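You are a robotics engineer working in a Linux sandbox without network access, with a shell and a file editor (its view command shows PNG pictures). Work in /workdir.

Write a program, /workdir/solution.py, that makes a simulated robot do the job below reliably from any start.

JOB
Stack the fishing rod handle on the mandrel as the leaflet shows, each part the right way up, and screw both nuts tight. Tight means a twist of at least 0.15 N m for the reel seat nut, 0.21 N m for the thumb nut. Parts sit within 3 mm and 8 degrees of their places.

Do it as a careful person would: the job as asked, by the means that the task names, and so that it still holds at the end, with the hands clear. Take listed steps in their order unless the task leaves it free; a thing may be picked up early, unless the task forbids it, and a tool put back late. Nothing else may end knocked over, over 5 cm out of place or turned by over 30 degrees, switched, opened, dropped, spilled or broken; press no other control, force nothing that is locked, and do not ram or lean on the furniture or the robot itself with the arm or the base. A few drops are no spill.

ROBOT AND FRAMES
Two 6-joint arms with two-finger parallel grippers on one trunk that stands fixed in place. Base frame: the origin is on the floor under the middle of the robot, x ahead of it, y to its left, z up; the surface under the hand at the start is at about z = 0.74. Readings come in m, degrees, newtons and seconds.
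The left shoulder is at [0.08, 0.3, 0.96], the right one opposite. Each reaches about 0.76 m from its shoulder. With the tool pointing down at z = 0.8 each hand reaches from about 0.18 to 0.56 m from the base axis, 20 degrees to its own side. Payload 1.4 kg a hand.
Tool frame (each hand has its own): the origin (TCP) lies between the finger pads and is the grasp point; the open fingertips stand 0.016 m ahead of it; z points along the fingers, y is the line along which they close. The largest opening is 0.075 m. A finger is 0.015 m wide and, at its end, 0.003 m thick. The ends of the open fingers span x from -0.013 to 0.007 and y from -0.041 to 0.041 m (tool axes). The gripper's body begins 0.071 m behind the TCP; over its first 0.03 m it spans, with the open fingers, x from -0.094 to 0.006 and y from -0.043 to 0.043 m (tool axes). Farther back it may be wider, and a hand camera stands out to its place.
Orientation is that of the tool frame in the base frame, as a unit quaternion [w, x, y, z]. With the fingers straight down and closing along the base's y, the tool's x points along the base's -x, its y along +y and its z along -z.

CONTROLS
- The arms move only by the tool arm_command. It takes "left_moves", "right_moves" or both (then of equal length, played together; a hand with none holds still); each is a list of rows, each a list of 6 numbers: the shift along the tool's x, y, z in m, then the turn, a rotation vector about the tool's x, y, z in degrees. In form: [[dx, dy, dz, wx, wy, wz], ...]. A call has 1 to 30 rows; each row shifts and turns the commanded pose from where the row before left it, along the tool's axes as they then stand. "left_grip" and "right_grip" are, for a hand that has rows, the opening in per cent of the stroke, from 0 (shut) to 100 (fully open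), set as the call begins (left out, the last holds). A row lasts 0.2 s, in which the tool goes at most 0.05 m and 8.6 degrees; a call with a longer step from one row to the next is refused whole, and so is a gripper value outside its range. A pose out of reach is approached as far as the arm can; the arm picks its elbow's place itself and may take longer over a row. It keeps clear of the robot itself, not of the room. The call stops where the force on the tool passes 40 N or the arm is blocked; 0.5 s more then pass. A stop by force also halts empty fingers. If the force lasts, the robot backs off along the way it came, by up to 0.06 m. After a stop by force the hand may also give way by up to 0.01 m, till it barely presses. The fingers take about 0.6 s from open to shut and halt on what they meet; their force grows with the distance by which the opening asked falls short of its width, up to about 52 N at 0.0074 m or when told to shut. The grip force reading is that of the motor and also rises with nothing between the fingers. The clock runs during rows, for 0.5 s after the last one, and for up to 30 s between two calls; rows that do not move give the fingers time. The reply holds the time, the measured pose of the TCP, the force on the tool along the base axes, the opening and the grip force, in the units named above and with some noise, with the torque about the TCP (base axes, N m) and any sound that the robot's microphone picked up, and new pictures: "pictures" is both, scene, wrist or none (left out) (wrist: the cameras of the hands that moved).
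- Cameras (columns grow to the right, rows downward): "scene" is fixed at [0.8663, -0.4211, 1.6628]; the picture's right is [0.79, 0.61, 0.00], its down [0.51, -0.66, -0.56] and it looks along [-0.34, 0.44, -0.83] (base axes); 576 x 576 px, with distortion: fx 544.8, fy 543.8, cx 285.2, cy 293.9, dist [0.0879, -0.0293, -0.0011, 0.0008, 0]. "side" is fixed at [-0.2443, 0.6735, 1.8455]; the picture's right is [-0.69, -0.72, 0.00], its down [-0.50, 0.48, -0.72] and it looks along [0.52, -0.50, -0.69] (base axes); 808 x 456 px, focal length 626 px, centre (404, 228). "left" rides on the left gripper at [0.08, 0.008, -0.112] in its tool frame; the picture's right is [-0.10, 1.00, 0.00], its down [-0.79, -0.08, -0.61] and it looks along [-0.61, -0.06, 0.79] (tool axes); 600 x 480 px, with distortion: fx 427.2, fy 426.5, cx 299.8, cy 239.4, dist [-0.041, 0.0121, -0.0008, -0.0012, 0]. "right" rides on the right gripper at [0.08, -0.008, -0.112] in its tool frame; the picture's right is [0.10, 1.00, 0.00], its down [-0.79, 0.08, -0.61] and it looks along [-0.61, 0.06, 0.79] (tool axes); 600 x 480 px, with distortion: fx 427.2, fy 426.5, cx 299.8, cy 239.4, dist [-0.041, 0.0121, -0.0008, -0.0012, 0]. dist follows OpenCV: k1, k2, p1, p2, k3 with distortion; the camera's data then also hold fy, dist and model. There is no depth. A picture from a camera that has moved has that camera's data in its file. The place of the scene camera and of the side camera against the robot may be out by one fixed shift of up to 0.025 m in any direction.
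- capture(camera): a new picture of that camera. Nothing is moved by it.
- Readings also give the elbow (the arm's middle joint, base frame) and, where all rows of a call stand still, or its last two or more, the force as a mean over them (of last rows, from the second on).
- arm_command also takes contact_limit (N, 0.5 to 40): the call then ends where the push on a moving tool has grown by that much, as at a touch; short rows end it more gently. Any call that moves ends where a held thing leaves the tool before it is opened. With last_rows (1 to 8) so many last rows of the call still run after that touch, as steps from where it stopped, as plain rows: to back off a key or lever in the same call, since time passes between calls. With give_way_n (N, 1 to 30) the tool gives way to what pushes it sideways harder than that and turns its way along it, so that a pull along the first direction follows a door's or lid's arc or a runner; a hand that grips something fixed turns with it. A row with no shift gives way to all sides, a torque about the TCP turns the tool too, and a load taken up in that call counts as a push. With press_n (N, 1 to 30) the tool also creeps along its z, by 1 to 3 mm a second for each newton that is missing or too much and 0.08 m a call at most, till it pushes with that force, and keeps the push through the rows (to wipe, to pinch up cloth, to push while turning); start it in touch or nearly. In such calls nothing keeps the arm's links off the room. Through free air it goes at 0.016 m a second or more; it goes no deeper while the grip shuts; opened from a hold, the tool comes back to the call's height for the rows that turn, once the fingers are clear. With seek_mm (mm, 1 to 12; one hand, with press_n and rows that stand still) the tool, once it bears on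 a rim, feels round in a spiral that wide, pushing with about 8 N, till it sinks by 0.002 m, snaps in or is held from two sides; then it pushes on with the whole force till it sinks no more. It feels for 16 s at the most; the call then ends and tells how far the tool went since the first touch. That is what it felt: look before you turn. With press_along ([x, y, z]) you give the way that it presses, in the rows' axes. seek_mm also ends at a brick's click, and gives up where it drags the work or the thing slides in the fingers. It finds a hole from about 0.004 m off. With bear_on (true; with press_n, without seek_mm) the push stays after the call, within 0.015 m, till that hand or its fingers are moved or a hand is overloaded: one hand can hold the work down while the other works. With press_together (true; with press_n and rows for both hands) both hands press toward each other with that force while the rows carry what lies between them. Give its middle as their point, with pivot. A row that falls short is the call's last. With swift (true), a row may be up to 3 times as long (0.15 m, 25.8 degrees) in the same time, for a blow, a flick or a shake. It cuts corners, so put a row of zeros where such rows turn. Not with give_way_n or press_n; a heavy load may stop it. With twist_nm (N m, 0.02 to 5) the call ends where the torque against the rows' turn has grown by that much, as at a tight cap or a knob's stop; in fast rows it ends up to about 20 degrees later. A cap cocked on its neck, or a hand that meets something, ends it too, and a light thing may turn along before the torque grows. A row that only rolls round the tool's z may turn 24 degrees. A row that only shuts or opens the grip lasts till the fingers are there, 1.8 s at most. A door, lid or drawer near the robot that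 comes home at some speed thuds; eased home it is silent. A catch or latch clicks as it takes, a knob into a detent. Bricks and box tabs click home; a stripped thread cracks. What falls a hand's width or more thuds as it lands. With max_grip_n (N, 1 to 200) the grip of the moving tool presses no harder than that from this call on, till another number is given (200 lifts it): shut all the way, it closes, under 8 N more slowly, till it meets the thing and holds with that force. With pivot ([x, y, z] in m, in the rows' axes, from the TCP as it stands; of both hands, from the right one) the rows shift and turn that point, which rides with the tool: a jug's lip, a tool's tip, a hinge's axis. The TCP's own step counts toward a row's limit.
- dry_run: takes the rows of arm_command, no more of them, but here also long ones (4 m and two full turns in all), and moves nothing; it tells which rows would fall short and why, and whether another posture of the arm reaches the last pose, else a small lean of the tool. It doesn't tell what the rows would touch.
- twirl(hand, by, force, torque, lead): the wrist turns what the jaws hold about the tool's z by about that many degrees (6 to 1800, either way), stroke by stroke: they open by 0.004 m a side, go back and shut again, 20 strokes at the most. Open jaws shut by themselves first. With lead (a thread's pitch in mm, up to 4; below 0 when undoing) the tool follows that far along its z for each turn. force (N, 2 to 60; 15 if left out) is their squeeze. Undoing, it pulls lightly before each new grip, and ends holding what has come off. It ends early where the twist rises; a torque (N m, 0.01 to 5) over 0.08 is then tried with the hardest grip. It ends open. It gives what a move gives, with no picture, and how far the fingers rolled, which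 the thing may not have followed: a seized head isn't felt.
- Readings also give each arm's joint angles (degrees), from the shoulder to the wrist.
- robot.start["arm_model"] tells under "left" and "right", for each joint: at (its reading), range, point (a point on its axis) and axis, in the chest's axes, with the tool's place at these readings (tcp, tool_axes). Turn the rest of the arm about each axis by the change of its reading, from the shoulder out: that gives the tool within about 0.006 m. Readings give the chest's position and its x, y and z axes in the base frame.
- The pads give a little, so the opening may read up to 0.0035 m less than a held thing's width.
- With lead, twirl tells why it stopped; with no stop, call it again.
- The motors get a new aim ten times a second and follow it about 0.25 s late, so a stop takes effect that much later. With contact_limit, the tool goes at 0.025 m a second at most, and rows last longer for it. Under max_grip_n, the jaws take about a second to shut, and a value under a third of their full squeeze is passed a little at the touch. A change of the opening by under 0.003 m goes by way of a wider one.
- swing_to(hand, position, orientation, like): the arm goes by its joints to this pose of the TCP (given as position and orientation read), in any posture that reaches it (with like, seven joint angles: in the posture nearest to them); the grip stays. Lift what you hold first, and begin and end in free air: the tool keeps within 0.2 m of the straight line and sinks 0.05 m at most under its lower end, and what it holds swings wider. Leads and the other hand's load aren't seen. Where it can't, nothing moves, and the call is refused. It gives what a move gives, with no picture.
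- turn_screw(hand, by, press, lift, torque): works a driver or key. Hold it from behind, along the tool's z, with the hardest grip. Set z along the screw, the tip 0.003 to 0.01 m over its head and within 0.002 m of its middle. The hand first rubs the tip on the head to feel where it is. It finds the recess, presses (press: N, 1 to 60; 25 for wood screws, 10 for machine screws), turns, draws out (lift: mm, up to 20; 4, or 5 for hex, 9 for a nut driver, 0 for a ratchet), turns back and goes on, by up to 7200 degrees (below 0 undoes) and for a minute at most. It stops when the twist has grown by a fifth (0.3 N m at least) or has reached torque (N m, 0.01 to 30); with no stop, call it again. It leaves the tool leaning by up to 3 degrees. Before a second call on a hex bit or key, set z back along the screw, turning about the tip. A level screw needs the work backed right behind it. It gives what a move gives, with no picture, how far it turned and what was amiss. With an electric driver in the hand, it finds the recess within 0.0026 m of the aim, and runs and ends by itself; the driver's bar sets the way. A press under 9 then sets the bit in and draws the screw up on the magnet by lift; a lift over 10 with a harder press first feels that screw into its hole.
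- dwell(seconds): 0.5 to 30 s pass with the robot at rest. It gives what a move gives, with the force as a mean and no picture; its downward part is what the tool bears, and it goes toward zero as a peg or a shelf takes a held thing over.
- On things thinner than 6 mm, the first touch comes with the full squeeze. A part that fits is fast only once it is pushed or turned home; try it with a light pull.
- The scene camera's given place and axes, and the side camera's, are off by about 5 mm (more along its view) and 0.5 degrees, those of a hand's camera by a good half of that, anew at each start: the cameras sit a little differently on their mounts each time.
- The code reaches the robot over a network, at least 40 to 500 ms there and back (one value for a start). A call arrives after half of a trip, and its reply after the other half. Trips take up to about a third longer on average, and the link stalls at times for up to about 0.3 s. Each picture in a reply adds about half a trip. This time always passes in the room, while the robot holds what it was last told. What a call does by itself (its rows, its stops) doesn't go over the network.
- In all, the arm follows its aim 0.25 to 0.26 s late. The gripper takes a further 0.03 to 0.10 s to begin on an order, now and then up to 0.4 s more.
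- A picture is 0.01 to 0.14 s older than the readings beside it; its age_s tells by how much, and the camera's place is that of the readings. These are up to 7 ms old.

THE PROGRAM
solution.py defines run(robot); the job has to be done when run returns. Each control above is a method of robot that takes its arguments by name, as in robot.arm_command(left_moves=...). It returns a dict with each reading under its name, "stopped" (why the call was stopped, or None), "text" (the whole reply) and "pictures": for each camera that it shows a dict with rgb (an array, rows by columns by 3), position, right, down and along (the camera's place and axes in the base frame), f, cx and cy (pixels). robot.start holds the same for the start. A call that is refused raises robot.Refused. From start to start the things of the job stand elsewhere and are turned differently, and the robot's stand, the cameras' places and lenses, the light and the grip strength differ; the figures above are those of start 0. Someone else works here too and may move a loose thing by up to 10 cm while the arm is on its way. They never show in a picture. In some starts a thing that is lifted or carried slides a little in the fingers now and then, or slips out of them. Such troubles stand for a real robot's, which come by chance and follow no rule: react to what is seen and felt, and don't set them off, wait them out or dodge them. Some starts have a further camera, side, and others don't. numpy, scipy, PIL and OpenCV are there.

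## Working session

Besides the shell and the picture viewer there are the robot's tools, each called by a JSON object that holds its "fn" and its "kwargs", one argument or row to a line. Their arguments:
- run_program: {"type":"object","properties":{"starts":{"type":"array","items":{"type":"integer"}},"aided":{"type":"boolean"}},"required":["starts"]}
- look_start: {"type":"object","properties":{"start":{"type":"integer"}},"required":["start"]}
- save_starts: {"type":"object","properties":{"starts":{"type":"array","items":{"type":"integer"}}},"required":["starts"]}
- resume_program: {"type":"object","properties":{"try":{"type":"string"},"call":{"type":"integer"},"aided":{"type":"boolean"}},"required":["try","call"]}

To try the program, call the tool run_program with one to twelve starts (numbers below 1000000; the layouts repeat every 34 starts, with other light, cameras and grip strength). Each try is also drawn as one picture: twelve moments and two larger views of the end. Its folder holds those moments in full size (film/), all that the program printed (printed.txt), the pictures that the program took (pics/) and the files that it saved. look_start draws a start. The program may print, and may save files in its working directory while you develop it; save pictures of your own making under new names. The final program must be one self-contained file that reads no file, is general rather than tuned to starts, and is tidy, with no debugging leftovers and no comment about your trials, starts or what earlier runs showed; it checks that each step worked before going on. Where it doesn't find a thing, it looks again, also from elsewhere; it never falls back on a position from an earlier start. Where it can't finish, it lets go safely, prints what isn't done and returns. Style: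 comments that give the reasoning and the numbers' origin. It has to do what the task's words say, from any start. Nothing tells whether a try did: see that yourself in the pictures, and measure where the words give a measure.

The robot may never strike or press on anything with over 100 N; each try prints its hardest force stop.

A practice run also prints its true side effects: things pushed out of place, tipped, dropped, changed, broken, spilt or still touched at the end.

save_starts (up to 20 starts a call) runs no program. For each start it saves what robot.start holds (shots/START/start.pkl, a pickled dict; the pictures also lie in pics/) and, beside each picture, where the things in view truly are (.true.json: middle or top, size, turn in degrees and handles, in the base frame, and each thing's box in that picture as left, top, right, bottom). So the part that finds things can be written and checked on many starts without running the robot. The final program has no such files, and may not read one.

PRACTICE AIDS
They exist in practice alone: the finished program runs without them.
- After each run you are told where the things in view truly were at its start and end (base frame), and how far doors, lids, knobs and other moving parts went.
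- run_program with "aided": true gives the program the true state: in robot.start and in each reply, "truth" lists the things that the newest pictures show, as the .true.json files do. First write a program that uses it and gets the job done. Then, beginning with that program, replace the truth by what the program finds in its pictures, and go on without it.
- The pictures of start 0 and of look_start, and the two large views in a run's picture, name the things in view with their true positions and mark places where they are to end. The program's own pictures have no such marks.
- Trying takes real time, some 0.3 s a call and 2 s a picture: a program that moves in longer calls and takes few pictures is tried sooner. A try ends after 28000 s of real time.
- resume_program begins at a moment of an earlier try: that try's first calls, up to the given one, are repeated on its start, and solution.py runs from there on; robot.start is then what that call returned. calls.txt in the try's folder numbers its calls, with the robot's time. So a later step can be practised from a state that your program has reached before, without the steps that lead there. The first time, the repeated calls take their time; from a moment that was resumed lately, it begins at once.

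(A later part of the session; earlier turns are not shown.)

```bash
cd /workdir && cat src/f_find.py src/g_cal.py src/h_bench.py
```

```text
# ------------------------------------------------------------ finding parts

RIM_Z = TRAY_Z + 13 * MM  # the middling height of a part's top rim


def rims(view, count=40):
    """Middles of level circles, found in the picture redrawn as a plan at RIM_Z."""
    camera = view.camera()
    axes = [np.arange(max(low, at - 0.45), min(high, at + 0.45), MM) for at, (low, high) in zip(camera[:2, 3], BENCH)]
    plan = np.stack(np.meshgrid(*axes, [RIM_Z]), -1)[:, :, 0]
    pixels = view.pixels(apply(inverse(camera), plan))
    image = np.log(view.sample(view.rgb, pixels) + 30)
    gx, gy = (cv2.Sobel(image, cv2.CV_32F, 1 - k, k, scale=1 / 8) for k in (0, 1))
    power = (gx ** 2 + gy ** 2).sum(2)
    weight = view.contains(pixels) / (power + FAINT ** 2)
    # Edge directions as doubled angles, so that dark on light counts as light on dark.
    doubled = [(gx ** 2 - gy ** 2).sum(2) * weight, 2 * (gx * gy).sum(2) * weight]
    y, x = np.mgrid[-21:22, -21:22]
    answers = []
    for radius in np.geomspace(4.5, 19, 16):
        ring = np.exp(-(np.hypot(x, y) - radius) ** 2 / 0.7)
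        answers.append(sum(cv2.filter2D(field, -1, ring / ring.sum() * wave(2 * np.arctan2(y, x)))
                           for field, wave in zip(doubled, (np.cos, np.sin))))
    answer = np.max(answers, axis=0)
    peaks = (answer == cv2.dilate(answer, np.ones((11, 11)))) & (answer > 0.35)
    places = plan[peaks][np.argsort(-answer[peaks])]
    return places[view.shows(places)][:count]


def along_ray(view, point, z):
    """Where the line of sight through the point is at the height z."""
    eye = view.camera()[:3, 3]
    return eye + (point - eye) * (z - eye[2]) / (point[2] - eye[2])


def sight_axes(view, point):
    """Unit vectors across, up and along the line of sight."""
    along = unit(point - view.camera()[:3, 3])
    across = unit(np.cross(along, UP))
    return across, np.cross(across, along), along


def find_mount(views):
    """The camera's true seat on the gripper, from where the fingertips show."""
    found = []
    for view in views:
        tool, camera, fingers = view.tool(), view.camera(), Fingers(view.reading.gap)
        right, down, along = camera[:3, :3].T
        shifts = lattice((right, 8 * MM, 0.7 * MM), (down, 8 * MM, 0.7 * MM), (along, 10 * MM, 2 * MM))
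        best = shifts[shift_scores(view, fingers, tool, shifts)[0].argmax()]
        seen = fit([view], fingers, moved(tool, best), [4 * MM] * 3 + [0.005] * 3)
        found.append(np.concatenate(difference(inverse(seen.frame) @ camera, view.in_tool)))
    return np.median(found, axis=0)


def joint_scores(views, shape, frame, shifts, spacing=2 * MM):
    """shift_scores over several views, each counted by how much of the outline it shows."""
    scores, shares = zip(*(shift_scores(view, shape, frame, shifts, spacing) for view in views))
    return np.dot(shares, scores) / (sum(shares) + 1e-9)


def find_tip(view, place, reach):
    """The mandrel's tip near a place: where the rod's flanks end in a chamfer."""
    across, up, along = sight_axes(view, place)
    shifts = lattice((across, reach, 0.25 * MM), (UP, reach, 0.25 * MM))
    flanks, end, beyond = (shift_scores(view, shape, pose(place), shifts, MM)[0]
                           for shape in (TIP.shape, TIP_END, BEYOND_TIP))
    merit = 2 * flanks + end - 0.5 * beyond - 0.15 * (np.linalg.norm(shifts, axis=1) / reach) ** 2
    return fit([view], TIP.shape, pose(place + shifts[merit.argmax()]), [0.7 * MM] * 3 + [0.005] * 3, (2, 1.5, 1.5))


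def locate(view, shape, frame, sideways, upward, turns=((0, 0, 0),)):
    """The body within reach of where it is expected, trying it with each of the turns."""
    across, up, along = sight_axes(view, frame[:3, 3])
    shifts = lattice((across, sideways, 0.5 * MM), (up, upward, 0.5 * MM), (along, 4 * MM, 4 * MM))
    merit = np.array([shift_scores(view, shape, moved(frame, turn=turn), shifts)[0] for turn in turns])
    # Of two matches that are nearly as good, the one nearer to the expected pose wins.
    merit -= 0.05 * (np.linalg.norm(shifts, axis=1) / sideways) ** 2 + 0.15 * np.linalg.norm(turns, axis=1)[:, None]
    turn, shift = np.unravel_index(merit.argmax(), merit.shape)
    spread = [2 * MM] * 3 + [0.05 if len(turns) > 1 else 0.01] * 3
    return fit([view], shape, moved(frame, shifts[shift], turns[turn]), spread, (3, 2, 2, 2))


def block_yaw(views, block, place):
    """The direction of a block's long side, from -90 to 90 degrees."""
    def score(yaw):
        return joint_scores(views, block, pose(place, np.radians(yaw) * UP), np.zeros((1, 3)))[0]
    return max(range(-90, 90, 3), key=score)


# -------------------------------------------------------------- calibration

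class Sighting:
    """Where a thing showed in one view, kept relative to the camera."""

    def __init__(self, view, part, seen, above=0.0, plumb=False):
        self.view, self.part, self.above, self.score = view, part, above, seen.score
        self.relative = inverse(view.camera()) @ seen.frame
        ray = seen.frame[:3, 3] - view.camera()[:3, 3]
        covariance = seen.covariance.copy()
        covariance[:3, :3] += (0.003 ** 2 * ray @ ray) * np.eye(3) + 0.03 ** 2 * np.outer(ray, ray)
        covariance[3:, 3:] += (0.003 if plumb else 0.3) ** 2 * np.eye(3)
        self.whitening = np.linalg.inv(np.linalg.cholesky(covariance))

    def frame(self):
        return moved(self.view.camera() @ self.relative, -self.above * UP)


def triangulate(sightings, z):
    """The place that agrees best with all sightings of one thing, and within about 2 mm with z."""
    weights = [(sighting.whitening.T @ sighting.whitening)[:3, :3] for sighting in sightings]
    pulls = [weight @ sighting.frame()[:3, 3] for weight, sighting in zip(weights, sightings)]
    firmness = UP / (2 * MM) ** 2
    return np.linalg.solve(sum(weights) + np.diag(firmness), sum(pulls) + firmness * z)


ERROR_SPREAD = np.r_[np.radians([0.7, 1.5, 1.0, 3.0, 1.5, 3.0]), [0.3 * MM] * 3, [0.002] * 3, [4 * MM] * 3]


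def calibrate(arms, sightings):
    """Adjusts the arms' errors and the things' places till all sightings agree; returns the places."""
    parts = list(dict.fromkeys(sighting.part for sighting in sightings))
    owner = np.array([parts.index(sighting.part) for sighting in sightings])
    whitening = np.array([sighting.whitening for sighting in sightings])

    def seen_with(errors):
        for arm, own in zip(arms, errors.reshape(2, -1)):
            arm.set_errors(own)
        frames = np.array([sighting.frame() for sighting in sightings])
        return np.c_[frames[:, :3, 3], Rotation.from_matrix(frames[:, :3, :3]).as_rotvec()]

    errors = np.concatenate([arm.errors for arm in arms])
    places = np.array([np.median(seen_with(errors)[owner == k, :3], axis=0) for k in range(len(parts))])
    places[:, 2] = [part.level for part in parts]
    expected = np.concatenate([np.r_[np.zeros(6), arm.mount, np.zeros(3)] for arm in arms] + list(places))
    firmness = np.concatenate([ERROR_SPREAD] * 2 + [[1.0, 1.0, 0.4 * MM]] * len(parts)) ** -2.0
    by_place = -np.einsum("np,ij->nipj", np.eye(len(parts))[owner], np.eye(6, 3)).reshape(len(owner), 6, -1)
    for tolerances in ((30, 15, 8, 5), (5, 3, 3), (2, 2, 2)):
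        slope = np.stack([seen_with(errors + step) for step in np.eye(30) * 1e-5], -1)
        seen = seen_with(errors)
        slope = whitening @ np.concatenate([(slope - seen[..., None]) / 1e-5, by_place], -1)
        miss = np.einsum("nij,nj->ni", whitening, seen - np.c_[places[owner], 0 * places[owner]])
        step = np.zeros(len(expected))
        for tolerance in tolerances:
            weight = 1 / (1 + ((miss + slope @ step) ** 2).sum(1) / tolerance ** 2)
            matrix = np.einsum("n,nij,nik->jk", weight, slope, slope) + np.diag(firmness)
            pull = firmness * (expected - np.r_[errors, places.ravel()])
            step = np.linalg.solve(matrix, pull - np.einsum("n,nij,ni->j", weight, slope, miss))
        errors, places = errors + step[:30], places + step[30:].reshape(-1, 3)
    seen_with(errors)
    return dict(zip(parts, places)), weight


COLOUR_SPREAD = np.array([0.3, 0.08, 0.08])


def colour_fault(view, part, frame):
    """0 for the part's own colour, 1 at the edge of what light and camera make of it."""
    colour = colour_of(view, part.shape, frame)
    if colour is None:
        return 0.5
    spread = COLOUR_SPREAD + 0.15 * np.abs(part.colour) * [0, 1, 1]
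    return (((colour - part.colour) / spread) ** 2).sum() / 9


def detect(view, parts, level=None):
    """Sightings of everything in the view that looks like one of the parts, standing upright."""
    sightings = []
    for rim, part in product(rims(view), {part.name: part for part in parts}.values()):
        for height in set(part.shape.rims[-2:, 1]):
            frame = pose(along_ray(view, rim, (level or part.level) + height) - height * UP)
            if colour_fault(view, part, frame) > 1.5:
                continue
            across, up, along = sight_axes(view, rim)
            shifts = lattice((across, 1.5 * MM, 0.5 * MM), (up, 1.5 * MM, 0.5 * MM), (along, 15 * MM, 15 * MM))
            scores, share = shift_scores(view, part.shape, frame, shifts)
            if share < 0.6 or scores.max() < 0.6:
                continue
            seen = fit([view], part.shape, moved(frame, shifts[scores.argmax()]), [5 * MM] * 3 + [0.02] * 3)
            seen.score -= 0.25 * colour_fault(view, part, seen.frame)
            if seen.score > 0.6:
                sightings.append(Sighting(view, part, seen))
    return sightings


def assign(sightings, parts):
    """Gives each part the place where most speaks for it; returns the sightings that agree."""
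    places, best = [], {}
    for sighting in sorted(sightings, key=lambda sighting: -sighting.score):
        at = along_ray(sighting.view, sighting.frame()[:3, 3], sighting.part.level)[:2]
        near = [k for k, place in enumerate(places) if np.linalg.norm(place - at) < 14 * MM]
        if not near:
            places.append(at)
        key = near[0] if near else len(places) - 1, sighting.part.name
        best.setdefault(key, {}).setdefault(sighting.view, sighting)
    evidence = np.array([[sum((sighting.score - 0.6) ** 2 for sighting in best.get((k, part.name), {}).values())
                          for part in parts] for k in range(len(places))]).reshape(len(places), len(parts))
    agreed = []
    for k, p in zip(*linear_sum_assignment(-evidence)):
        if evidence[k, p] > 0.2 ** 2:
            for sighting in best[k, parts[p].name].values():
                agreed.append(copy(sighting))
                agreed[-1].part = parts[p]
    return agreed


# ---------------------------------------------------------------- the bench

def cheapest(options, penalty):
    """Of (cost, option) pairs, the total and the option with the least cost plus penalty."""
    best = np.inf, None
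    for cost, option in sorted(options, key=lambda pair: pair[0]):
        if cost >= best[0]:
            break
        best = min(best, (cost + penalty(option), option), key=lambda pair: pair[0])
    if best[1] is None:
        raise Trouble("out of reach")
    return best


def drawn_back(frame, back, up=0.0):
    """The tool's pose moved level against the way its fingers point, and up."""
    return moved(frame, back * unit(np.cross(UP, frame[:3, 1])) + up * UP)


class Obstacles:
    """Clouds of points that a hand has to keep clear of."""

    def __init__(self, clouds):
        self.points = np.vstack(clouds)
        self.firsts = np.cumsum([0] + [len(cloud) for cloud in clouds[:-1]])

    def crowding(self, frame, gap, margin, carrier=None):
        """0 with the margin kept to all things, 1 for each at half of it, 8 for each that is touched."""
        hand = hand_model(round(gap / MM))
        points = apply(inverse(frame), self.points)
        distance = hand.distance(points)
        if carrier and carrier.load:
            distance = np.minimum(distance, carrier.load.shape.distance(apply(inverse(carrier.grip), points)))
        # With the fingers raised, the camera hangs about as low as their tips.
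        over_tray = apply(frame, hand.pieces[-1])[:, 2].min() - TRAY_Z
        rooms = np.r_[np.minimum.reduceat(distance, self.firsts), over_tray]
        return (np.maximum(2 - 2 * rooms / margin, 0) ** 3).sum()


# Poses as x, y, z, yaw, tilt for the left arm. From the lookouts the two cameras cover the
# bench, and each joint turns far enough for its error to show.
LOOKOUTS = [(0.40, 0.32, 0.94, 0, 25), (0.36, 0.30, 0.90, -10, 45), (0.30, 0.30, 0.90, 15, 0),
            (0.33, 0.19, 0.95, 25, 25), (0.30, 0.20, 0.92, -45, 5), (0.36, 0.20, 0.96, -40, 28),
            (0.40, 0.24, 0.95, -85, 20)]
PARKED = (0.32, 0.34, 0.95, 0, 30)
CALM = 3  # still rows after a fast move: the arm trails by 0.26 s, and a picture is up to 0.14 s old


class Bench:
    """Knows what stands where, finds it again, and gets the hands round it."""

    def __init__(self, robot):
        self.robot = robot
        self.left, self.right = self.arms = Arm(robot, "left"), Arm(robot, "right")
        self.left.other, self.right.other = self.right, self.left
        self.places = {}  # the foot of each thing that isn't in a hand
        self.last_seen = {}
        self.blocks = []  # clouds of the mandrel's base and the strips

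    def on_axis(self, z):
        return np.r_[self.places[MANDREL][:2], z]

    def forget(self, part):
        self.last_seen[part] = self.places.pop(part)
        return self.last_seen[part]

    def things(self, but):
        return [(ROD if part is MANDREL else part.shape, foot) for part, foot in self.places.items() if part not in but]

    def obstacles(self, but=(), hand=None):
        clouds = self.blocks + [shape.cloud() + foot for shape, foot in self.things(but)]
        return Obstacles(clouds + ([hand.cloud()] if hand else []))

    def look(self, arm, *at):
        """A new view, in which all known things but those looked at count as screens."""
        picture = self.robot.capture(camera=arm.side)["pictures"][arm.side]
        return View(arm, picture, arm.other, self.things(at))

    def travel(self, arm, goal, gap=None):
        """Goes through free air: straight if that is clear, else drawn back or over things."""
        obstacles = self.obstacles(hand=arm.other)
        widest = max(arm.reading.gap, gap or 0)

        def ways_out(frame):
            # At 0.90 m a hand passes over all loose parts, at 1.07 m over the mandrel.
            rises = sorted({max(z - frame[2, 3], 0) for z in (0, 0.90, 1.07)})
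            return [drawn_back(frame, back, up) for back in (0, 80 * MM) for up in rises]

        exits, entries = ways_out(arm.true_pose()), ways_out(goal)
        stops = exits + entries

        @lru_cache(maxsize=None)
        def leg(start, end):
            return between(stops[start], stops[end], 15 * MM, 6) if start != end else []

        @lru_cache(maxsize=None)
        def leg_penalty(start, end):
            if not arm.reaches(*leg(start, end)[:-1 if end == len(exits) else None][::-5]):
                return np.inf
            return sum(obstacles.crowding(frame, widest, 30 * MM, arm) for frame in leg(start, end))

        routes = [((0, a), (a, b), (b, len(exits))) for a in range(len(exits)) for b in range(len(exits), len(stops))]
        cost, route = cheapest([(0.2 * sum(len(leg(*ends)) for ends in route), route) for route in routes],
                               lambda route: sum(leg_penalty(*ends) for ends in route))
        say("travel", arm.side, route, round(cost, 1), np.array([leg_penalty(*e) for e in route]))  #DEV
        stopped = arm.move(*[stops[end] for start, end in route if start != end], step=35 * MM, rest=CALM, gap=gap)
        for hand in self.arms:
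            hand.check_load()
        if stopped:
            raise Trouble(stopped)
        arm.correct()

    def park(self, arm):
        self.go_and_wait(arm, arm.mirrored(*PARKED))

    def make_room(self, arm, spot):
        """Parks the other hand if it waits within a hand's length of where this one is to work."""
        if np.linalg.norm((arm.other.true_pose()[:3, 3] - spot)[:2]) < 0.24:
            self.park(arm.other)

    def go_and_wait(self, arm, goal):
        """Takes an empty hand to a pose, unless it is about there."""
        shift, turn = difference(goal, arm.true_pose())
        if np.linalg.norm(shift) > 15 * MM or np.linalg.norm(turn) > np.radians(5):
            self.travel(arm, goal, arm.WIDEST)

    def survey(self):
        """Finds the kit, and calibrates both arms on it."""
        views = []
        for arm in self.arms:
            own = [self.look(arm)]
            for lookout in LOOKOUTS:
                arm.move(arm.mirrored(*lookout), rest=CALM)
                own.append(self.look(arm))
            arm.move(arm.mirrored(*PARKED))
            arm.mount = find_mount(own)
            arm.set_errors(np.r_[np.zeros(6), arm.mount, np.zeros(3)])
            views += own
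        kit = PARTS + [MANDREL]
        found = [detect(view, kit) for view in views]
        # At first the views disagree by centimetres, too much to tell the two cork rings apart.
        calibrate(self.arms, [seen for own in found for seen in assign(own, kit) if seen.part.shape is not CORK])
        sightings = assign(sum(found, []), kit)
        self.places = calibrate(self.arms, sightings)[0]
        say("missing", [p.name for p in kit if p not in self.places])  #DEV
        if MANDREL not in self.places:
            raise Lost("no mandrel was seen from any lookout")
        self.add_block(views, BASE, self.on_axis(BASE_Z))
        for arm in self.arms:
            sightings += self.circle_mandrel(arm)
        self.places = calibrate(self.arms, sightings)[0]
        keep(self, "survey", sightings)  #DEV
        for part in PARTS:
            if part not in self.places:
                views.append(self.search(part))
            if self.places[part][2] > STRIP_Z - 3 * MM:
                self.add_block(views, STRIP, self.places[part])

    def add_block(self, views, block, place):
        self.blocks.append(apply(pose(place, np.radians(block_yaw(views, block, place)) * UP), block.cloud()))

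    def circle_mandrel(self, arm):
        """Sightings of the upright rod's foot and tip, from the postures that the work needs."""
        sightings = []
        for turn, z in ((35, 0.87), (35, 1.04), (0, 1.04), (-35, 1.04), (-35, 0.87)):
            yaw = arm.bearing(self.on_axis(z)) - turn * arm.sign
            self.travel(arm, tool_pose(self.on_axis(z) - 70 * MM * heading(yaw), yaw, 52))
            view = self.look(arm, MANDREL)
            if z > TIP_Z:
                seen, above = find_tip(view, self.on_axis(TIP_Z), 12 * MM), TIP_Z - FLANGE_Z
            else:
                flange = locate(view, MANDREL.shape, pose(self.places[MANDREL]), 10 * MM, 10 * MM)
                seen, above = fit([view], ROD, flange.frame, [2 * MM] * 3 + [0.01] * 3), 0.0
            show(view, "mandrel", (TIP.shape if above else MANDREL.shape, seen))  #DEV
            if seen.score > 0.5:
                sightings.append(Sighting(view, MANDREL, seen, above, plumb=True))
        self.park(arm)
        return sightings

    def search(self, part):
        """Looks for a part: from three sides where it or its neighbour was, then all over the bench."""
        seen_at = {**self.last_seen, **self.places}
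        hint = seen_at[min(seen_at, key=lambda other: (other is MANDREL, abs(other.stacked - part.stacked)))]
        spots = [np.array([x, y, TRAY_Z]) for x in (0.36, 0.55) for y in (-0.36, -0.18, 0.0, 0.18, 0.36)]
        spots.sort(key=lambda spot: np.linalg.norm(spot - hint))
        for spot, turn in [(hint, 0), (hint, 40), (hint, -40)] + [(spot, turn) for turn in (0, 40) for spot in spots]:
            arm = self.left if spot[1] > 0 else self.right
            yaw = arm.bearing(spot) - turn * arm.sign
            lookout = tool_pose(np.r_[spot[:2], 0.88] - 90 * MM * heading(yaw), yaw, 18)
            if not arm.reaches(lookout) or self.obstacles().crowding(lookout, arm.WIDEST, 30 * MM):
                continue
            self.make_room(arm, spot)
            self.travel(arm, lookout, arm.WIDEST)
            view = self.look(arm)
            found = [(seen.score, along_ray(view, seen.frame()[:3, 3], level))
                     for level in {TABLE_Z, TRAY_Z, BASE_Z, part.level} for seen in detect(view, [part], level)]
            found = [(score - 10 * abs(foot[2] - part.level), foot) for score, foot in found
                     if score > 0.72 and self.is_new(view, foot)]
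            say("search", part.name, spot * 1e3, turn, [(round(s, 2), f * 1e3) for s, f in found])  #DEV
            if found:
                self.places[part] = max(found, key=lambda pair: pair[0])[1]
                return view
        raise Lost(f"no {part.name} stands upright in sight")

    def is_new(self, view, foot):
        """Whether what shows there can't be one of the things already known."""
        return all(np.linalg.norm(along_ray(view, foot, place[2]) - place) > 20 * MM for place in self.places.values())
```

```bash
cd /workdir && cat src/i_job.py
```

```text
# ------------------------------------------------------------------ picking

ROD_CLEARING_TILT = 57  # from this tilt on, the gripper's body passes behind the rod


def grasp_pose(foot, low, yaw, tilt):
    """The tool with its fingertips' lower corner 1 mm past an upright axis and low mm over foot."""
    return tool_pose(foot + MM * (heading(yaw) + low * UP), yaw, tilt) @ pose([-5.5 * MM, 0, -16 * MM])


def grip_height(part, foot):
    """The fingertips can reach below a thin part only while it lies on its strip."""
    return part.low if abs(foot[2] - STRIP_Z) < 4 * MM else max(part.low, 0.0)


def hover_pose(foot, yaw):
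    """From here the camera looks down at about 37 degrees on a part, below the fingertips."""
    return tool_pose(foot - 35 * MM * heading(yaw) + 80 * MM * UP, yaw, 36)


def plan_pick(bench, part, failed):
    """The arm, yaw and tilt with the most room round the part, and a free view of it."""
    foot, obstacles = bench.places[part], bench.obstacles(but=[part])
    low = grip_height(part, foot)
    near = [(shape, at) for shape, at in bench.things([part]) if np.linalg.norm(at - foot) < 0.16]

    def cost(arm, yaw, tilt):
        again = sum(arm is before and abs(yaw - was) < 10 for before, was, _ in failed)
        stretch = np.linalg.norm(foot - arm.points[0])
        return abs(yaw - arm.bearing(foot)) / 100 + max(52 - tilt, 0) / 20 + abs(52 - tilt) / 60 + 3 * stretch + again

    def penalty(plan):
        arm, yaw, tilt = plan
        grasp, hover = grasp_pose(foot, low, yaw, tilt), hover_pose(foot, yaw)
        over_tip = bench.on_axis(TIP_Z + 20 * MM)
        if not arm.reaches(grasp, *between(grasp, hover, 30 * MM, 90), grasp_pose(over_tip, low, arm.bearing(over_tip), tilt)):
            return np.inf
        eye = apply(grasp, [80 * MM, 0, -112 * MM]) + 18 * MM * UP
        hidden = sum(shape.hides(part.shape.cloud() + foot - at, eye - at).mean() for shape, at in near)
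        return (2 * hidden + obstacles.crowding(hover, part.opening, 25 * MM)
                + max(obstacles.crowding(grasp, gap, 14 * MM) for gap in (part.opening, 2 * part.shape.radius)))

    plans = [(arm, arm.bearing(foot) + turn, tilt) for arm in bench.arms if foot[1] * arm.sign > -0.12
             for turn in range(-84, 85, 6) for tilt in (58, 52, 49, 46, 40)]
    total, plan = cheapest([(cost(*plan), plan) for plan in plans], penalty)
    say("plan", plan[0].side, round(plan[1]), round(plan[1] - plan[0].bearing(foot)), plan[2], round(penalty(plan), 2))  #DEV
    return plan


def sight(bench, arm, part, foot, reach):
    """A sighting of the part near foot; someone may have moved it while the arm was on its way."""
    view = bench.look(arm, part)
    seen = locate(view, part.shape, pose(foot), reach, 10 * MM)
    fault = colour_fault(view, part, seen.frame)
    show(view, f"c{fault:.1f}", (part.shape, seen))  #DEV
    say("sight", round(seen.score, 2), round(fault, 2), (seen.frame[:3, 3] - foot) * 1e3)  #DEV
    if seen.score - 0.05 * fault < 0.55:
        bench.forget(part)
        raise Trouble("it isn't where it was")
    return Sighting(view, part, seen)


def pick(bench, part, arm, yaw, tilt):
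    foot = bench.places[part]
    low = grip_height(part, foot)
    bench.make_room(arm, foot)
    bench.travel(arm, hover_pose(foot, yaw), part.opening)
    steep = sight(bench, arm, part, foot, 10 * MM)
    foot = along_ray(steep.view, steep.frame()[:3, 3], foot[2])
    try:
        # The second view is nearly level, and tells the part's height as this arm has it.
        arm.settle(grasp_pose(foot, low + 18, yaw, tilt), 4 * MM)
        foot = triangulate([steep, sight(bench, arm, part, foot, 5 * MM)], foot[2])
        say("foot", foot * 1e3, (foot - bench.places[part]) * 1e3)  #DEV
        keep(bench, "foot", foot)  #DEV
        surprise, bench.places[part] = foot - bench.places[part], foot
        if np.linalg.norm(surprise) > 10 * MM or abs(surprise[2]) > 5 * MM:
            raise Trouble("it stands elsewhere than planned")
        arm.settle(grasp_pose(foot, low + 4, yaw, tilt), 1.5 * MM)
        if arm.settle(grasp_pose(foot, low, yaw, tilt), 1.5 * MM) > 5 * MM:
            raise Trouble("the fingers don't get down round it")
        arm.close(part.squeeze)
        if not arm.holds(part):
            arm.open(part.opening)
            raise Trouble("the fingers didn't close on it")
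        # Closing centres the part between the fingers.
        tool = arm.true_pose()
        foot = foot + tool[:3, 1] * (tool[:3, 1] @ (tool[:3, 3] - foot))
        arm.load, arm.grip = part, inverse(tool) @ pose(foot, np.radians(yaw) * UP)
        arm.origin = bench.forget(part), yaw
    finally:
        arm.move(drawn_back(arm.true_pose(), 0, 45 * MM), step=15 * MM)
    arm.check_load()


def put_back(bench, arm):
    """Stands the load where it was picked up."""
    part, (foot, yaw) = arm.load, arm.origin
    bench.make_room(arm, foot)
    bench.travel(arm, arm.carrying(foot + 45 * MM * UP, yaw))
    arm.move(arm.carrying(foot, yaw), step=8 * MM)
    arm.open(part.opening)
    bench.places[part] = foot
    arm.move(arm.carrying(foot + 45 * MM * UP, yaw), step=15 * MM)


# ----------------------------------------------------------------- stacking

def tilt_of(frame):
    return np.degrees(np.arccos(-frame[2, 2]))


def pitch_needed(arm, foot):
    """By how much the fingers must rise for the gripper's body, 66 mm behind the TCP, to miss the rod."""
    tool = arm.carrying(foot, 0)
    if (TIP_Z - tool[2, 3]) * -tool[2, 2] < 64 * MM:
        return 0.0
    return max(ROD_CLEARING_TILT - tilt_of(tool), 0.0)


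def watch_pose(bench, arm, yaw):
    """Where the other hand's camera sees the tip from below, square to the working hand."""
    yaw += 90 * arm.sign
    return tool_pose(bench.on_axis(0.975) - 110 * MM * heading(yaw), yaw, 50)


def plan_stacking(bench, arm):
    """The yaw at which the hand has most room, down at the load's place in the stack."""
    part = arm.load
    home = bench.on_axis(part.home_z)
    obstacles = bench.obstacles(but=[MANDREL] + PARTS[:PARTS.index(part)])

    def penalty(yaw):
        release = arm.carrying(home, yaw, pitch_needed(arm, home))
        if not (arm.reaches(release, arm.carrying(bench.on_axis(TIP_Z + 10 * MM), yaw))
                and arm.other.reaches(watch_pose(bench, arm, yaw))):
            return 20.0
        return sum(obstacles.crowding(drawn_back(release, back, back), part.opening, 14 * MM) for back in (0, 20 * MM))

    return cheapest([(abs(turn) / 50, arm.bearing(home) + turn) for turn in range(-30, 31, 10)], penalty)[1]


def measure(bench, arm, post, top):
    """Updates the load's pose in the fingers; returns where this arm has the post's top.

    Each camera tells only what lies across its line of sight, and it tells that against
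    the post in the same picture, so the error in the camera's own place drops out.
    """
    shape = arm.load.shape
    own, side = (bench.look(hand, MANDREL, SEAT) for hand in (arm, arm.other))
    misses = []
    for view in own, side:
        across = sight_axes(view, top)[0]
        seen = locate(view, post.shape, pose(top), 6 * MM, 2 * MM)
        misses.append(across * (across @ (seen.frame[:3, 3] - top)) * (seen.score > 0.45))
        view.post = seen  #DEV
    top = top + misses[0]
    side.nudge = misses[0] - misses[1]
    # Between flat pads a part can slide, and turn about the line along which they close.
    pitches = np.radians(np.arange(-20, 21, 5))[:, None] * arm.true_pose()[:3, 1]
    front = locate(own, shape, arm.held(), 3 * MM, 7 * MM, pitches)
    flank = locate(side, shape, front.frame, 7 * MM, 2.5 * MM)
    across, up, _ = sight_axes(side, top)
    shift = flank.frame[:3, 3] - front.frame[:3, 3]
    side.nudge = side.nudge - up * (up @ shift)
    both = fit([own, side], shape, moved(front.frame, across * (across @ shift)), [MM] * 3 + [0.05] * 3, (2, 2, 1.5))
    change = difference(both.frame, arm.held())  #DEV
    say("measure", np.array([own.post.score, side.post.score, front.score, flank.score, both.score]) * 100, np.array(misses)[:, :2].ravel() * 1e3, change[0] * 1e3, np.degrees(change[1]))  #DEV
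    keep(bench, "held", (both.frame, top))  #DEV
    for view in own, side: show(view, "held", (shape, both), (post.shape, Fit(pose(top), view.post.score, None)))  #DEV
    if front.score < 0.5:
        raise Trouble("it sits askew in the fingers")
    arm.grip = inverse(arm.true_pose()) @ both.frame
    return top


def align(bench, arm, post, top, yaw):
    """Brings the load upright over the post; returns where this arm has the post's top."""
    for _ in range(3):
        before = arm.carrying(top + 7 * MM * UP, yaw)
        arm.settle(before, 2 * MM)
        arm.check_load()
        top = measure(bench, arm, post, top)
        shift, turn = difference(arm.carrying(top + 7 * MM * UP, yaw), before)
        if np.linalg.norm(shift) < 4 * MM and np.linalg.norm(turn) < np.radians(7):
            break
    arm.settle(arm.carrying(top + 3 * MM * UP, yaw), 0.7 * MM)
    return top


def wiggle(arm, frame, first, last):
    """Presses down with 2 N while a sideways force, growing from first to last (N), goes twice round."""
    forces = [size * heading(angle) for size, angle in zip(np.linspace(first, last, 12), range(0, 720, 60))]
    arm.move(*[arm.pushing(frame, force - 2.0 * UP) for force in forces + [0.0]])
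    arm.check_load()


def slide(arm, top, yaw, until, pitch):
    """Takes the load's foot down over a post till it is about that far below the top; tells if it got there."""
    def depth():
        return top[2] - arm.held()[2, 3]

    def path(down):
        # From 20 mm on, the post holds the part upright, so it turns between the pads.
        return arm.carrying(top - down * UP, yaw, np.interp(down, [20 * MM, 60 * MM], [0, pitch]))

    side_forces = [(0.2, 1.0), (0.8, 1.4), (1.2, 1.8)]
    for _ in range(12):
        before = depth()
        # Short steps at the mouth: a part that catches there is pressed with 1 N for each 2 mm.
        goal = min(until, max(before, 0) + (7 * MM if before < 9 * MM else 3 * before))
        arm.move(*[path(down) for down in np.arange(goal, before, -20 * MM)[::-1]],
                 step=np.clip(before / 2, 3 * MM, 21 * MM))
        arm.check_load()
        stalled = depth() < (max(before, 0) + goal) / 2
        say("slide", round(before * 1e3, 1), round(depth() * 1e3, 1), round(until * 1e3, 1), int(stalled), (arm.held()[:2, 3] - top[:2]) * 1e3)  #DEV
        if np.linalg.norm(arm.held()[:2, 3] - top[:2]) > 10 * MM:
            break
        # Sag, and the part's turn between the pads, leave the depth a few mm in doubt.
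        if depth() > max(until - (10 if stalled else 4) * MM, 5.5 * MM):
            return True
        if stalled:
            if not side_forces:
                break
            wiggle(arm, path(depth()), *side_forces.pop(0))
    return False


def slip_over(bench, arm, post, top, yaw, end_z):
    """Slips the load over a post and down to end_z; returns where this arm has the post's top."""
    top = np.r_[top[:2], post.z]
    for _ in range(4):
        top = align(bench, arm, post, top, yaw)
        if slide(arm, top, yaw, post.z - end_z, pitch_needed(arm, bench.on_axis(end_z))):
            return top
        arm.move(arm.true_pose(), arm.carrying(top + 7 * MM * UP, yaw), step=8 * MM)
        arm.check_load()
    raise Trouble("it doesn't go on")


def stack(bench, arm):
    """Carries the load to the mandrel and down as far as it slides."""
    part = arm.load
    yaw = plan_stacking(bench, arm)
    top = bench.on_axis(TIP_Z)
    try:
        bench.go_and_wait(arm.other, watch_pose(bench, arm, yaw))
        bench.travel(arm, arm.carrying(top + 20 * MM * UP, yaw))
        if part.post is BARREL:
            top = slip_over(bench, arm, TIP, top, yaw, BARREL.z + 10 * MM)
        # Fingers that reach below a thin part let it go with their corners level with the stack.
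        slip_over(bench, arm, part.post, top, yaw, part.rest_z + max(-part.low, 0.0) * MM)
        enough = 0.42
    except Trouble as trouble:
        if arm.load:
            arm.move(moved(arm.true_pose(), max(TIP_Z + 20 * MM - arm.held()[2, 3], 0) * UP), step=10 * MM)
            raise
        # A part that leaves the fingers may go down the rod by itself, but that must be plain to see.
        print(f"{part.name}: {trouble}")
        enough = 0.58
    let_go(arm, part)
    if not any(likeness_on_rod(bench, hand, part) > enough for hand in (arm, arm.other)):
        raise Trouble("it isn't on the rod")
    bench.places[part] = bench.on_axis(part.home_z)


def let_go(arm, part):
    """Opens, and draws back slantwise so that the fingers leave the rod and the camera the table."""
    arm.open(part.opening)
    arm.correct()
    arm.move(drawn_back(arm.true_pose(), 40 * MM, 25 * MM), step=15 * MM)


def likeness_on_rod(bench, arm, part):
    """0 to 1: how well the part shows at the height to which it slides."""
    foot = bench.on_axis(part.rest_z)
    if np.linalg.norm(arm.true_pose()[:3, 3] - foot - part.low * MM * UP) > 0.085:
        bench.make_room(arm, foot)
        bench.travel(arm, drawn_back(grasp_pose(foot, part.low, arm.bearing(foot), 55), 50 * MM, 25 * MM), part.opening)
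    view = bench.look(arm, MANDREL)
    seen = locate(view, part.shape, pose(foot + MM * UP), 4 * MM, 3 * MM)
    show(view, "home", (part.shape, seen))  #DEV
    say("home", part.name, round(seen.score, 2), (seen.frame[:3, 3] - foot) * 1e3, round(colour_fault(view, part, seen.frame), 2))  #DEV
    return seen.score - 0.2 * colour_fault(view, part, seen.frame)


# ----------------------------------------------------------------- screwing

RUNNING_SQUEEZE = 25  # N: enough for the twist to show when the nut seats


class Screwing:
    """Runs a nut down by swinging the whole hand round the rod, stroke by stroke."""

    def __init__(self, bench, nut):
        self.bench, self.nut = bench, nut
        self.foot = bench.on_axis(nut.rest_z)
        # The arm nearer to the mandrel has the wider swing.
        self.arm = min(bench.arms, key=lambda arm: np.linalg.norm(arm.points[0] - self.foot))
        self.holder = self.arm.other if nut.post is BARREL else None
        self.holder_yaw = 80 * self.arm.sign
        swing = [yaw for yaw in self.arm.bearing(self.foot) + np.arange(-58, 55, 4)
                 if self.arm.reaches(self.at(yaw)) and not (self.holder and abs(yaw - self.holder_yaw) < 90)]
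        self.first, self.last = max(swing), min(swing)

    def at(self, yaw):
        return grasp_pose(self.foot, self.nut.low, yaw, 50 if self.holder else 55)

    def arc(self, start, end):
        return np.linspace(start, end, int(abs(end - start) / 7.5) + 2)[1:]

    def run(self):
        arm, holder = self.arm, self.holder
        try:
            if holder:
                self.hold_seat()
            else:
                self.bench.park(arm.other)
            self.bench.travel(arm, drawn_back(self.at(self.first), 40 * MM, 25 * MM), self.nut.opening)
            arm.settle(self.at(self.first), 1.5 * MM)
            self.run_down()
        finally:
            let_go(arm, self.nut)
            if holder:
                holder.open(50 * MM)
                holder.move(drawn_back(holder.true_pose(), 65 * MM, 20 * MM), step=15 * MM)

    def hold_seat(self):
        """The seat is loose on the rod: level fingers hold its collar, under the other hand."""
        holder, collar = self.holder, self.bench.on_axis(SEAT.home_z)
        holds = [drawn_back(grasp_pose(collar, low, self.holder_yaw, 88), -8 * MM) for low in (3.0, 5.0, 1.0, 7.0)]
        self.bench.travel(holder, drawn_back(holds[0], 60 * MM, 10 * MM), 50 * MM)
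        for hold in holds:
            holder.settle(hold, 1.5 * MM)
            holder.close(200)
            say("holder gap", holder.reading.gap)  #DEV
            # The trim ring below is 4 mm wider than the collar, the insert above 2 mm narrower.
            if -1.8 * MM < holder.reading.gap - 2 * SEAT.shape.radius < 1.5 * MM:
                return
            holder.open(50 * MM)
        raise Trouble("the seat's collar can't be held")

    def regrip(self, squeeze):
        """Opens, swings back to the stroke's beginning, and closes at the nut's present height."""
        arm = self.arm
        if self.holder and not self.holder.holds(SEAT):
            raise Trouble("the seat's collar left the fingers")
        arm.open(2 * self.nut.shape.radius + 11 * MM)
        arm.move(*[self.at(angle) for angle in self.arc(self.yaw_now(), self.first)], rest=CALM)
        view = self.bench.look(arm, self.nut, MANDREL)
        seen = locate(view, self.nut.shape, pose(self.foot), 4 * MM, 2.5 * MM)
        show(view, "nut", (self.nut.shape, seen))  #DEV
        say("nut", round(seen.score, 2), (seen.frame[:3, 3] - self.foot) * 1e3, round((self.foot[2] - self.nut.home_z) * 1e3, 1), true_now(self.nut.name), true_now("reel seat"))  #DEV
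        if seen.score > 0.6:
            self.foot[2] = max((self.foot[2] + seen.frame[2, 3]) / 2, self.nut.home_z - MM)
        if np.linalg.norm(difference(self.at(self.first), arm.true_pose())[0]) > 2 * MM:
            arm.correct()
            arm.settle(self.at(self.first), 1.5 * MM)
        arm.close(squeeze)

    def yaw_now(self):
        closing = self.arm.true_pose()[:3, 1]
        return np.degrees(np.arctan2(-closing[0], closing[1]))

    def run_down(self):
        arm, nut = self.arm, self.nut
        # Twice the strokes that the thread's length needs: the nut lags the fingers a little.
        strokes = (nut.rest_z - nut.home_z) / (nut.thread.pitch * MM) * 360 / (self.first - self.last)
        for stroke in range(int(2 * strokes)):
            self.regrip(RUNNING_SQUEEZE)
            press = 2.0 * (stroke < 2 or self.foot[2] > nut.rest_z - MM)
            stopped = arm.move(*[arm.pushing(self.at(angle), -press * UP) for angle in self.arc(self.first, self.last)],
                               twist_nm=0.15)
            self.foot[2] -= 0.9 * nut.thread.pitch * MM * (self.first - self.yaw_now()) / 360
            say("stroke", round(self.first - self.yaw_now()), arm.reading.torque[2], stopped)  #DEV
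            if (stopped or stroke > 1.25 * strokes) and self.tighten():
                if self.foot[2] > nut.home_z + 5 * MM:
                    raise Trouble("it is fast before its seat")
                return
        raise Trouble("it doesn't get tight")

    def tighten(self):
        """Turns on with the hardest grip, 1.5 degrees at a time; tells whether the twist came and stayed."""
        self.regrip(200)
        turned, beyond = 0.0, [0.0]
        while turned < 50:
            # The reading holds up to 0.1 N m of joint friction; as much again is margin.
            turned += 1.5 * (beyond[-1] < 0.2)
            self.arm.move(self.at(self.first - turned))
            beyond.append(self.arm.reading.torque[2] - self.nut.thread.tight)
            say("tighten", turned, self.arm.reading.torque[2], round(self.first - self.yaw_now(), 1), true_now(self.nut.name), true_now("reel seat"))  #DEV
            # The second case is that of pads that creep round before the full margin is reached.
            if min(beyond[-3:]) >= 0.2 or min(beyond[-8:]) > 0.12:
                return True
        return False


# ------------------------------------------------------------------ the job

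def fit_part(bench, part):
    """Gets one part from the bench onto the handle, starting over if a step fails."""
    tried = []
    for _ in range(10):
        say("==", part.name)  #DEV
        try:
            for arm in bench.arms:
                if arm.load:
                    put_back(bench, arm)
            if part not in bench.places:
                bench.search(part)
            tried.append(plan_pick(bench, part, tried))
            pick(bench, part, *tried[-1])
            return stack(bench, tried[-1][0])
        except Lost:
            raise
        except Trouble as trouble:
            print(f"{part.name}: {trouble}")
    raise Trouble("ten attempts failed")


def screw_tight(bench, nut):
    screwing = Screwing(bench, nut)
    for _ in range(3):
        try:
            return screwing.run()
        except Trouble as trouble:
            print(f"{nut.name}: {trouble}")
    raise Trouble("three attempts failed")


def run(robot):
    robot = spy(robot)  #DEV
    bench = Bench(robot)
    to_do = list(PARTS)
    try:
        bench.survey()
        while to_do:
            fit_part(bench, to_do[0])
            if to_do[0].thread:
                screw_tight(bench, to_do[0])
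            to_do.pop(0)
        print("All parts are stacked and both nuts are tight.")
    except (Trouble, robot.Refused) as trouble:
        print(f"Stopped: {trouble}. Not done: {', '.join(part.name for part in to_do)}.")
    for arm in bench.arms:
        try:
            if arm.load:
                put_back(bench, arm)
            bench.park(arm)
        except (Trouble, robot.Refused) as trouble:
            print(f"The {arm.side} hand isn't parked: {trouble}.")
```

```bash
cd /workdir && cat dev/x_cone.py && cat dev/build.sh && cat dev/dbg2.py && cut -c1-200 dev/cal_.py | tail -40 && cat dev/mkcal.py
```

```text
def run(robot):
    robot,bench=quick(robot)
    for p in PARTS: bench.places.setdefault(p,np.array([0,0,0.]))
    for part,spot in ((named('hood'),(.42,-.40)),(named('foregrip'),(.42,.37))):
        tried=[]
        for _ in range(5):
            try:
                if part not in bench.places: bench.search(part)
                tried.append(plan_pick(bench,part,tried)); arm=tried[-1][0]; pick(bench,part,*tried[-1]); arm.origin=np.array([*spot,TABLE_Z]),15*arm.sign; put_back(bench,arm); trials(bench,arm,part,15*arm.sign); break
            except Trouble as t: say('R',t)
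def trials(bench,arm,part,yaw):
    foot=bench.places[part]; h=heading(yaw); tilt=52
    bench.travel(arm,hover_pose(foot,yaw),part.opening)
    steep=sight(bench,arm,part,foot,10*MM); foot=along_ray(steep.view,steep.frame()[:3,3],foot[2])
    arm.settle(grasp_pose(foot,18,yaw,52),4*MM); foot=triangulate([steep,sight(bench,arm,part,foot,5*MM)],foot[2])
    home=true_foot(bench,arm,part)[0]; off=foot-home
    say('R off',part.name,off*1e3)
    def corner(f):
        T=arm.true_pose(); c=apply(T,[.0055,0,.016])-f; return np.array([c@h,c[2]])*1e3
    for fw,sq in [(fw,sq) for fw in(1,-2,4,-4,6) for sq in((3,),(3,12),(10,))]:
        f,tl=true_foot(bench,arm,part)
        if f is None or tl>10: say('R lost',f,tl); break
        foot=f+off; at=foot+h*(fw-1)*MM
        arm.settle(grasp_pose(at,3,yaw,tilt),1*MM); G=grasp_pose(at,0,yaw,tilt); arm.move(G)
        c0=corner(foot); Fz=arm.reading.force[2]
        for q in sq: arm.close(q)
        c1=corner(foot); g=[arm.reading.gap*1e3]; arm.correct(1.0); T=arm.true_pose()
        if g[0]>14:
            arm.move(moved(T,12*MM*UP),step=6*MM); g.append(arm.reading.gap*1e3)
            back=np.r_[(home-f)[:2],0]
            if g[-1]>14: arm.move(*[moved(T,12*MM*UP+np.cross(h,UP)*d) for d in(.015,-.015,.015,0)],moved(T,12*MM*UP+back),rest=3); g.append(arm.reading.gap*1e3)
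            if g[-1]>14: arm.move(moved(T,back+MM*UP),step=6*MM); arm.open(part.opening); foot=home+off
        arm.move(grasp_pose(foot,34,yaw,tilt),step=15*MM)
        if arm.reading.gap<.03: arm.open(part.opening)
        say('R',sq,round(c0[0]),np.array(g),'r%.0f'%(c1-c0)[1])
cd /workdir
if [ "$1" = final ]; then cat src/[a-z]_*.py | grep -v '#DEV$' > solution.py; else cat src/[a-z]_*.py dev/dbg2.py $1 > solution.py; fi


import pickle as _pickle, time as _time, builtins as _b, os as _os
np.set_printoptions(precision=1,suppress=True,linewidth=200)
_f=open('out.txt','w'); _S=[None]; _k=open('keep.pkl','wb'); _c=open('crops.pkl','wb'); _part=['']
def say(*a):
    if a[0]=='==': _part[0]=a[1]
    _b.print(*a,file=_f,flush=True)
def print(*a): say('PRINT',*a); _b.print(*a)
def keep(bench,tag,data):
    if tag=='survey': data=([a.errors for a in bench.arms],[(p.name,f) for p,f in bench.places.items()],[(s.part.name,s.view.arm.side,s.above,s.frame()[:3,3]-bench.places[s.part],sight_axes(s.view,bench.places[s.part]+s.above*UP)) for s in data])
    _pickle.dump((tag,_S[0].n,_part[0],data),_k); _k.flush()
def true_now(name): return [(t['centre'],t['yaw'],t['tilt']) for t in _S[0].truth if t['name']==name]
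def show(view,text,*items,size=160):
    U=[view.pixels(seen_outline(view,sh,f.frame,1.5*MM)[0]) for sh,f in items]
    sh,f=items[0]; h=min(sh.height,.03); q=apply(inverse(view.camera()),apply(f.frame,[0,0,h/2-.004*(len(items)-1)])); c=view.pixels(q); half=view.focal[0]*.026/max(q[2],.05)
    k=size/2/half; A=np.array([[-k,0,size/2+k*c[0]],[0,-k,size/2+k*c[1]]])
    im=np.clip(cv2.warpAffine(view.rgb,A,(size,size),flags=cv2.INTER_CUBIC)*1.25,0,255).astype(np.uint8)
    for u,col in zip(U,[(255,0,255),(0,255,255)]):
        for p in u@A[:,:2].T+A[:,2]:
            if abs(p).max()<5000: cv2.circle(im,(int(p[0]*16),int(p[1]*16)),6,col,-1,cv2.LINE_AA,4)
    cv2.putText(im,f'{_S[0].n} {text} '+' '.join(f'{f.score*100:.0f}' for _,f in items),(2,11),0,0.38,(0,0,0),2,cv2.LINE_AA)
    cv2.putText(im,f'{_S[0].n} {text} '+' '.join(f'{f.score*100:.0f}' for _,f in items),(2,11),0,0.38,(255,255,0),1,cv2.LINE_AA)
    _pickle.dump((_S[0].n,text,_part[0],im),_c); _c.flush()
class _Spy:
    def __init__(s,r): s.r=r; s.start=r.start; s.Refused=r.Refused; s.n=0; s.t0=_time.time(); s.f=open('log.pkl','wb'); s.truth=[]; s.note('start',{},r.start)
    def note(s,name,kw,rep):
        if rep.get('pictures'): s.truth=rep.get('truth',[])
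        if _os.environ.get('NOLOG'): return
        q=dict(rep); q['pictures']={c:{**p,'rgb':cv2.imencode('.png',np.asarray(p['rgb']))[1]} for c,p in rep.get('pictures',{}).items()}
        _pickle.dump((name,kw,q),s.f); s.f.flush()
    def __getattr__(s,name):
        def call(**kw):
            rep=getattr(s.r,name)(**kw); s.n+=1; s.note(name,kw,rep)
            o=f'  #{s.n} {name[:3]} t{rep.get("time_s",0):.0f}/{_time.time()-s.t0:.0f}'
            for k in('left','right'):
                if k+'_moves' in kw and k+'_position' in rep: o+=f" {k[0].upper()}{len(kw[k+'_moves'])} {np.array(rep[k+'_position'])*1e3} F{np.array(rep[k+'_contact_force'])} Tz{rep[k+'_torque'][2]} g{rep[k+'_finger_gap']*1e3:.1f}/{rep[k+'_finger_force']:.0f}"
            extra=[l for l in rep['text'].split('\n') if not l.startswith(('time_s','left_','right_','chest','left joints','right joints','pictures','truth','taken','stops so far'))]
            say(o,*rep.get('pictures',{}),*extra)
            return rep
        return call
def spy(r): _S[0]=_Spy(r); return _S[0]


CAL = {'022_23': ([0.3998, 0.3005, 0.8842, 0.4003, -0.3011, 0.8844], [[-0.00545, -0.00105, -0.00614, 0.03588, -0.04237, 0.01632, -0.00088, 0.00017, -0.00187, -0.00268, -0.00419, 0.00286, 0.0011, -0.00

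def quick(robot):
    robot=spy(robot); bench=Bench(robot); here=np.r_[robot.start['left_position'],robot.start['right_position']]
    nm=min(CAL,key=lambda k:np.linalg.norm(here-CAL[k][0])); _,E,P=CAL[nm]; say('cal',nm,np.linalg.norm(here-CAL[nm][0])); P=list(P)
    for a,e in zip(bench.arms,E): a.set_errors(np.array(e)); a.mount=np.array(e[6:12])
    for p in PARTS+[MANDREL]:
        q=[q for q in P if q[0]==p.name]
        if q: P.remove(q[0]); bench.places[p]=np.array(q[0][1])
    bench.blocks.append(apply(pose(bench.on_axis(BASE_Z),UP*np.pi/2),BASE.cloud()))
    return robot,bench
def named(n): return [p for p in PARTS if n in p.name][0]
def true_foot(bench,arm,part):
    bench.look(arm); t=true_now(part.name)
    return (np.array(t[0][0])-UP*part.shape.height/2,t[0][2]) if t else (None,None)

"""prints a CAL dict (by left start position) from logged surveys"""
import sys; sys.path.insert(0,'/workdir/dev')
from rp import *
C={}
for nm in sys.argv[1:]:
    r=Run(nm); C[nm]=(list(r.start['left_position'])+list(r.start['right_position']),[a.errors.round(5).tolist() for a in r.b.arms],[(n,p.round(4).tolist()) for n,p in r.P])
print('\n\nCAL =',C)
print('''
def quick(robot):
    robot=spy(robot); bench=Bench(robot); here=np.r_[robot.start['left_position'],robot.start['right_position']]
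    nm=min(CAL,key=lambda k:np.linalg.norm(here-CAL[k][0])); _,E,P=CAL[nm]; say('cal',nm,np.linalg.norm(here-CAL[nm][0])); P=list(P)
    for a,e in zip(bench.arms,E): a.set_errors(np.array(e)); a.mount=np.array(e[6:12])
    for p in PARTS+[MANDREL]:
        q=[q for q in P if q[0]==p.name]
        if q: P.remove(q[0]); bench.places[p]=np.array(q[0][1])
    bench.blocks.append(apply(pose(bench.on_axis(BASE_Z),UP*np.pi/2),BASE.cloud()))
    return robot,bench
def named(n): return [p for p in PARTS if n in p.name][0]
def true_foot(bench,arm,part):
    bench.look(arm); t=true_now(part.name)
    return (np.array(t[0][0])-UP*part.shape.height/2,t[0][2]) if t else (None,None)
''')
```

```bash
cd /workdir && cat dev/rp.py dev/ed.py dev/sl.py dev/cr.py; ls runs | tail -20; ls runs/022_start25 | head -20
```

```text
"""views of a logged run"""
import sys,re; sys.path.insert(0,'/workdir/dev')
from u import *
from cr import load
for _f in sorted(glob.glob('/workdir/src/[a-z]_*.py')): exec(compile(open(_f).read(),_f,'exec'))
def say(*a): pass
def show(*a,**k): pass
def keep(*a): pass
exec(open('/workdir/dev/core.py').read().split('def load6')[0].split('\n',3)[3])
class Run:
    def __init__(s,name):
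        s.d='/workdir/runs/'+name.replace('_','_start'); s.L=load(s.d+'/log.pkl'); s.K=load(s.d+'/keep.pkl'); s.start=s.L[0][2]
        s.b=Bench(s); E,P,_=[k[3] for k in s.K if k[0]=='survey'][0]
        for a,e in zip(s.b.arms,E): a.set_errors(e)
        s.b.places={MANDREL:dict(P)['mandrel']}; s.P=P
        s.events=[]; n=0; part=''
        for l in open(s.d+'/out.txt'):
            if l.startswith('  #'): n=int(l.split()[0][1:])
            elif l.startswith('=='): part=l[3:].strip()
            else: s.events.append((l.split()[0],n,part,l.strip()))
    def view(s,n,screens=()):
        m=n
        while 'left_position' not in s.L[m][2]: m-=1
        for a in s.b.arms: a.read(s.L[m][2])
        c,p=list(s.L[n][2]['pictures'].items())[0]; p=dict(p); p['rgb']=cv2.imdecode(p['rgb'],1); a=s.b.arms[c=='right']
        return View(a,p,a.other,screens)
import re
def sub(path,a,b):
    s=open(path).read(); assert s.count(a)==1,(path,s.count(a),a); open(path,'w').write(s.replace(a,b))
def block(path,a,z,b):
    s=open(path).read(); i=s.index(a); j=s.index(z,i) if z else len(s); open(path,'w').write(s[:i]+b+s[j:])
import sys,glob,re
for p in sorted(glob.glob(f'/workdir/runs/{sys.argv[1]}/out.txt')):
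    print(p.split('/')[-2]); line=''
    for l in open(p):
        w=l.split()
        if l.startswith('=='):
            if line: print(line[:230])
            line=' '+''.join(x[:4] for x in w[1:])[-8:].ljust(8)
        elif l.startswith('plan'): line+=f' {w[1][0]}{w[4]}'
        elif l.startswith('measure'): line+=' M'
        elif l.startswith('slide'): line+=f' {float(w[2]):.0f}'+('*'*int(w[4]))+(f'/{float(w[3]):.0f}' if float(w[2])>float(w[3])-7 else '')
        elif l.startswith('PRINT'): line+=' !'+l.split(':')[-1].strip()[:25]
        elif l.startswith('home'): line+=' H'+re.search(r'[\d.]+ \[',l)[0][1:-2]+' '+l.split(']')[0].split()[-1]
    print(line[:230])
import sys,re; sys.path.insert(0,'/workdir/dev')
from u import *
def load(p):
    f=open(p,'rb'); L=[]
    while True:
        try: L.append(pickle.load(f))
        except EOFError: return L
if __name__=='__main__':
    ims=[]
    for spec in sys.argv[2:]:
        d,tag,part,*r=spec.split(':')
        for p in sorted(glob.glob(f'/workdir/runs/{d.replace("_","_start")}/crops.pkl' if '/' not in d else d+'/crops.pkl')):
            L=[x for x in load(p) if re.search(tag,x[1]) and re.search(part,x[2])]
            if r and '-' in r[0][1:]: a,b=map(int,r[0].split('-')); L=[x for x in L if a<=x[0]<=b]
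            elif r: L=L[::int(r[0])]
            ims+=[x[3] for x in L]
    print(len(ims)); grid(ims[:80],int(sys.argv[1]))
022_start16
022_start17
022_start18
022_start21
022_start22
022_start23
022_start24
022_start25
023_start13
023_start23
024_start13
024_start18
024_start23
025_start18
025_start23
025_start25
026_start23
026_start25
027_start13
027_start18
calls.txt
crops.pkl
film
film.png
keep.pkl
log.pkl
out.txt
pics
printed.txt
solution.py
```

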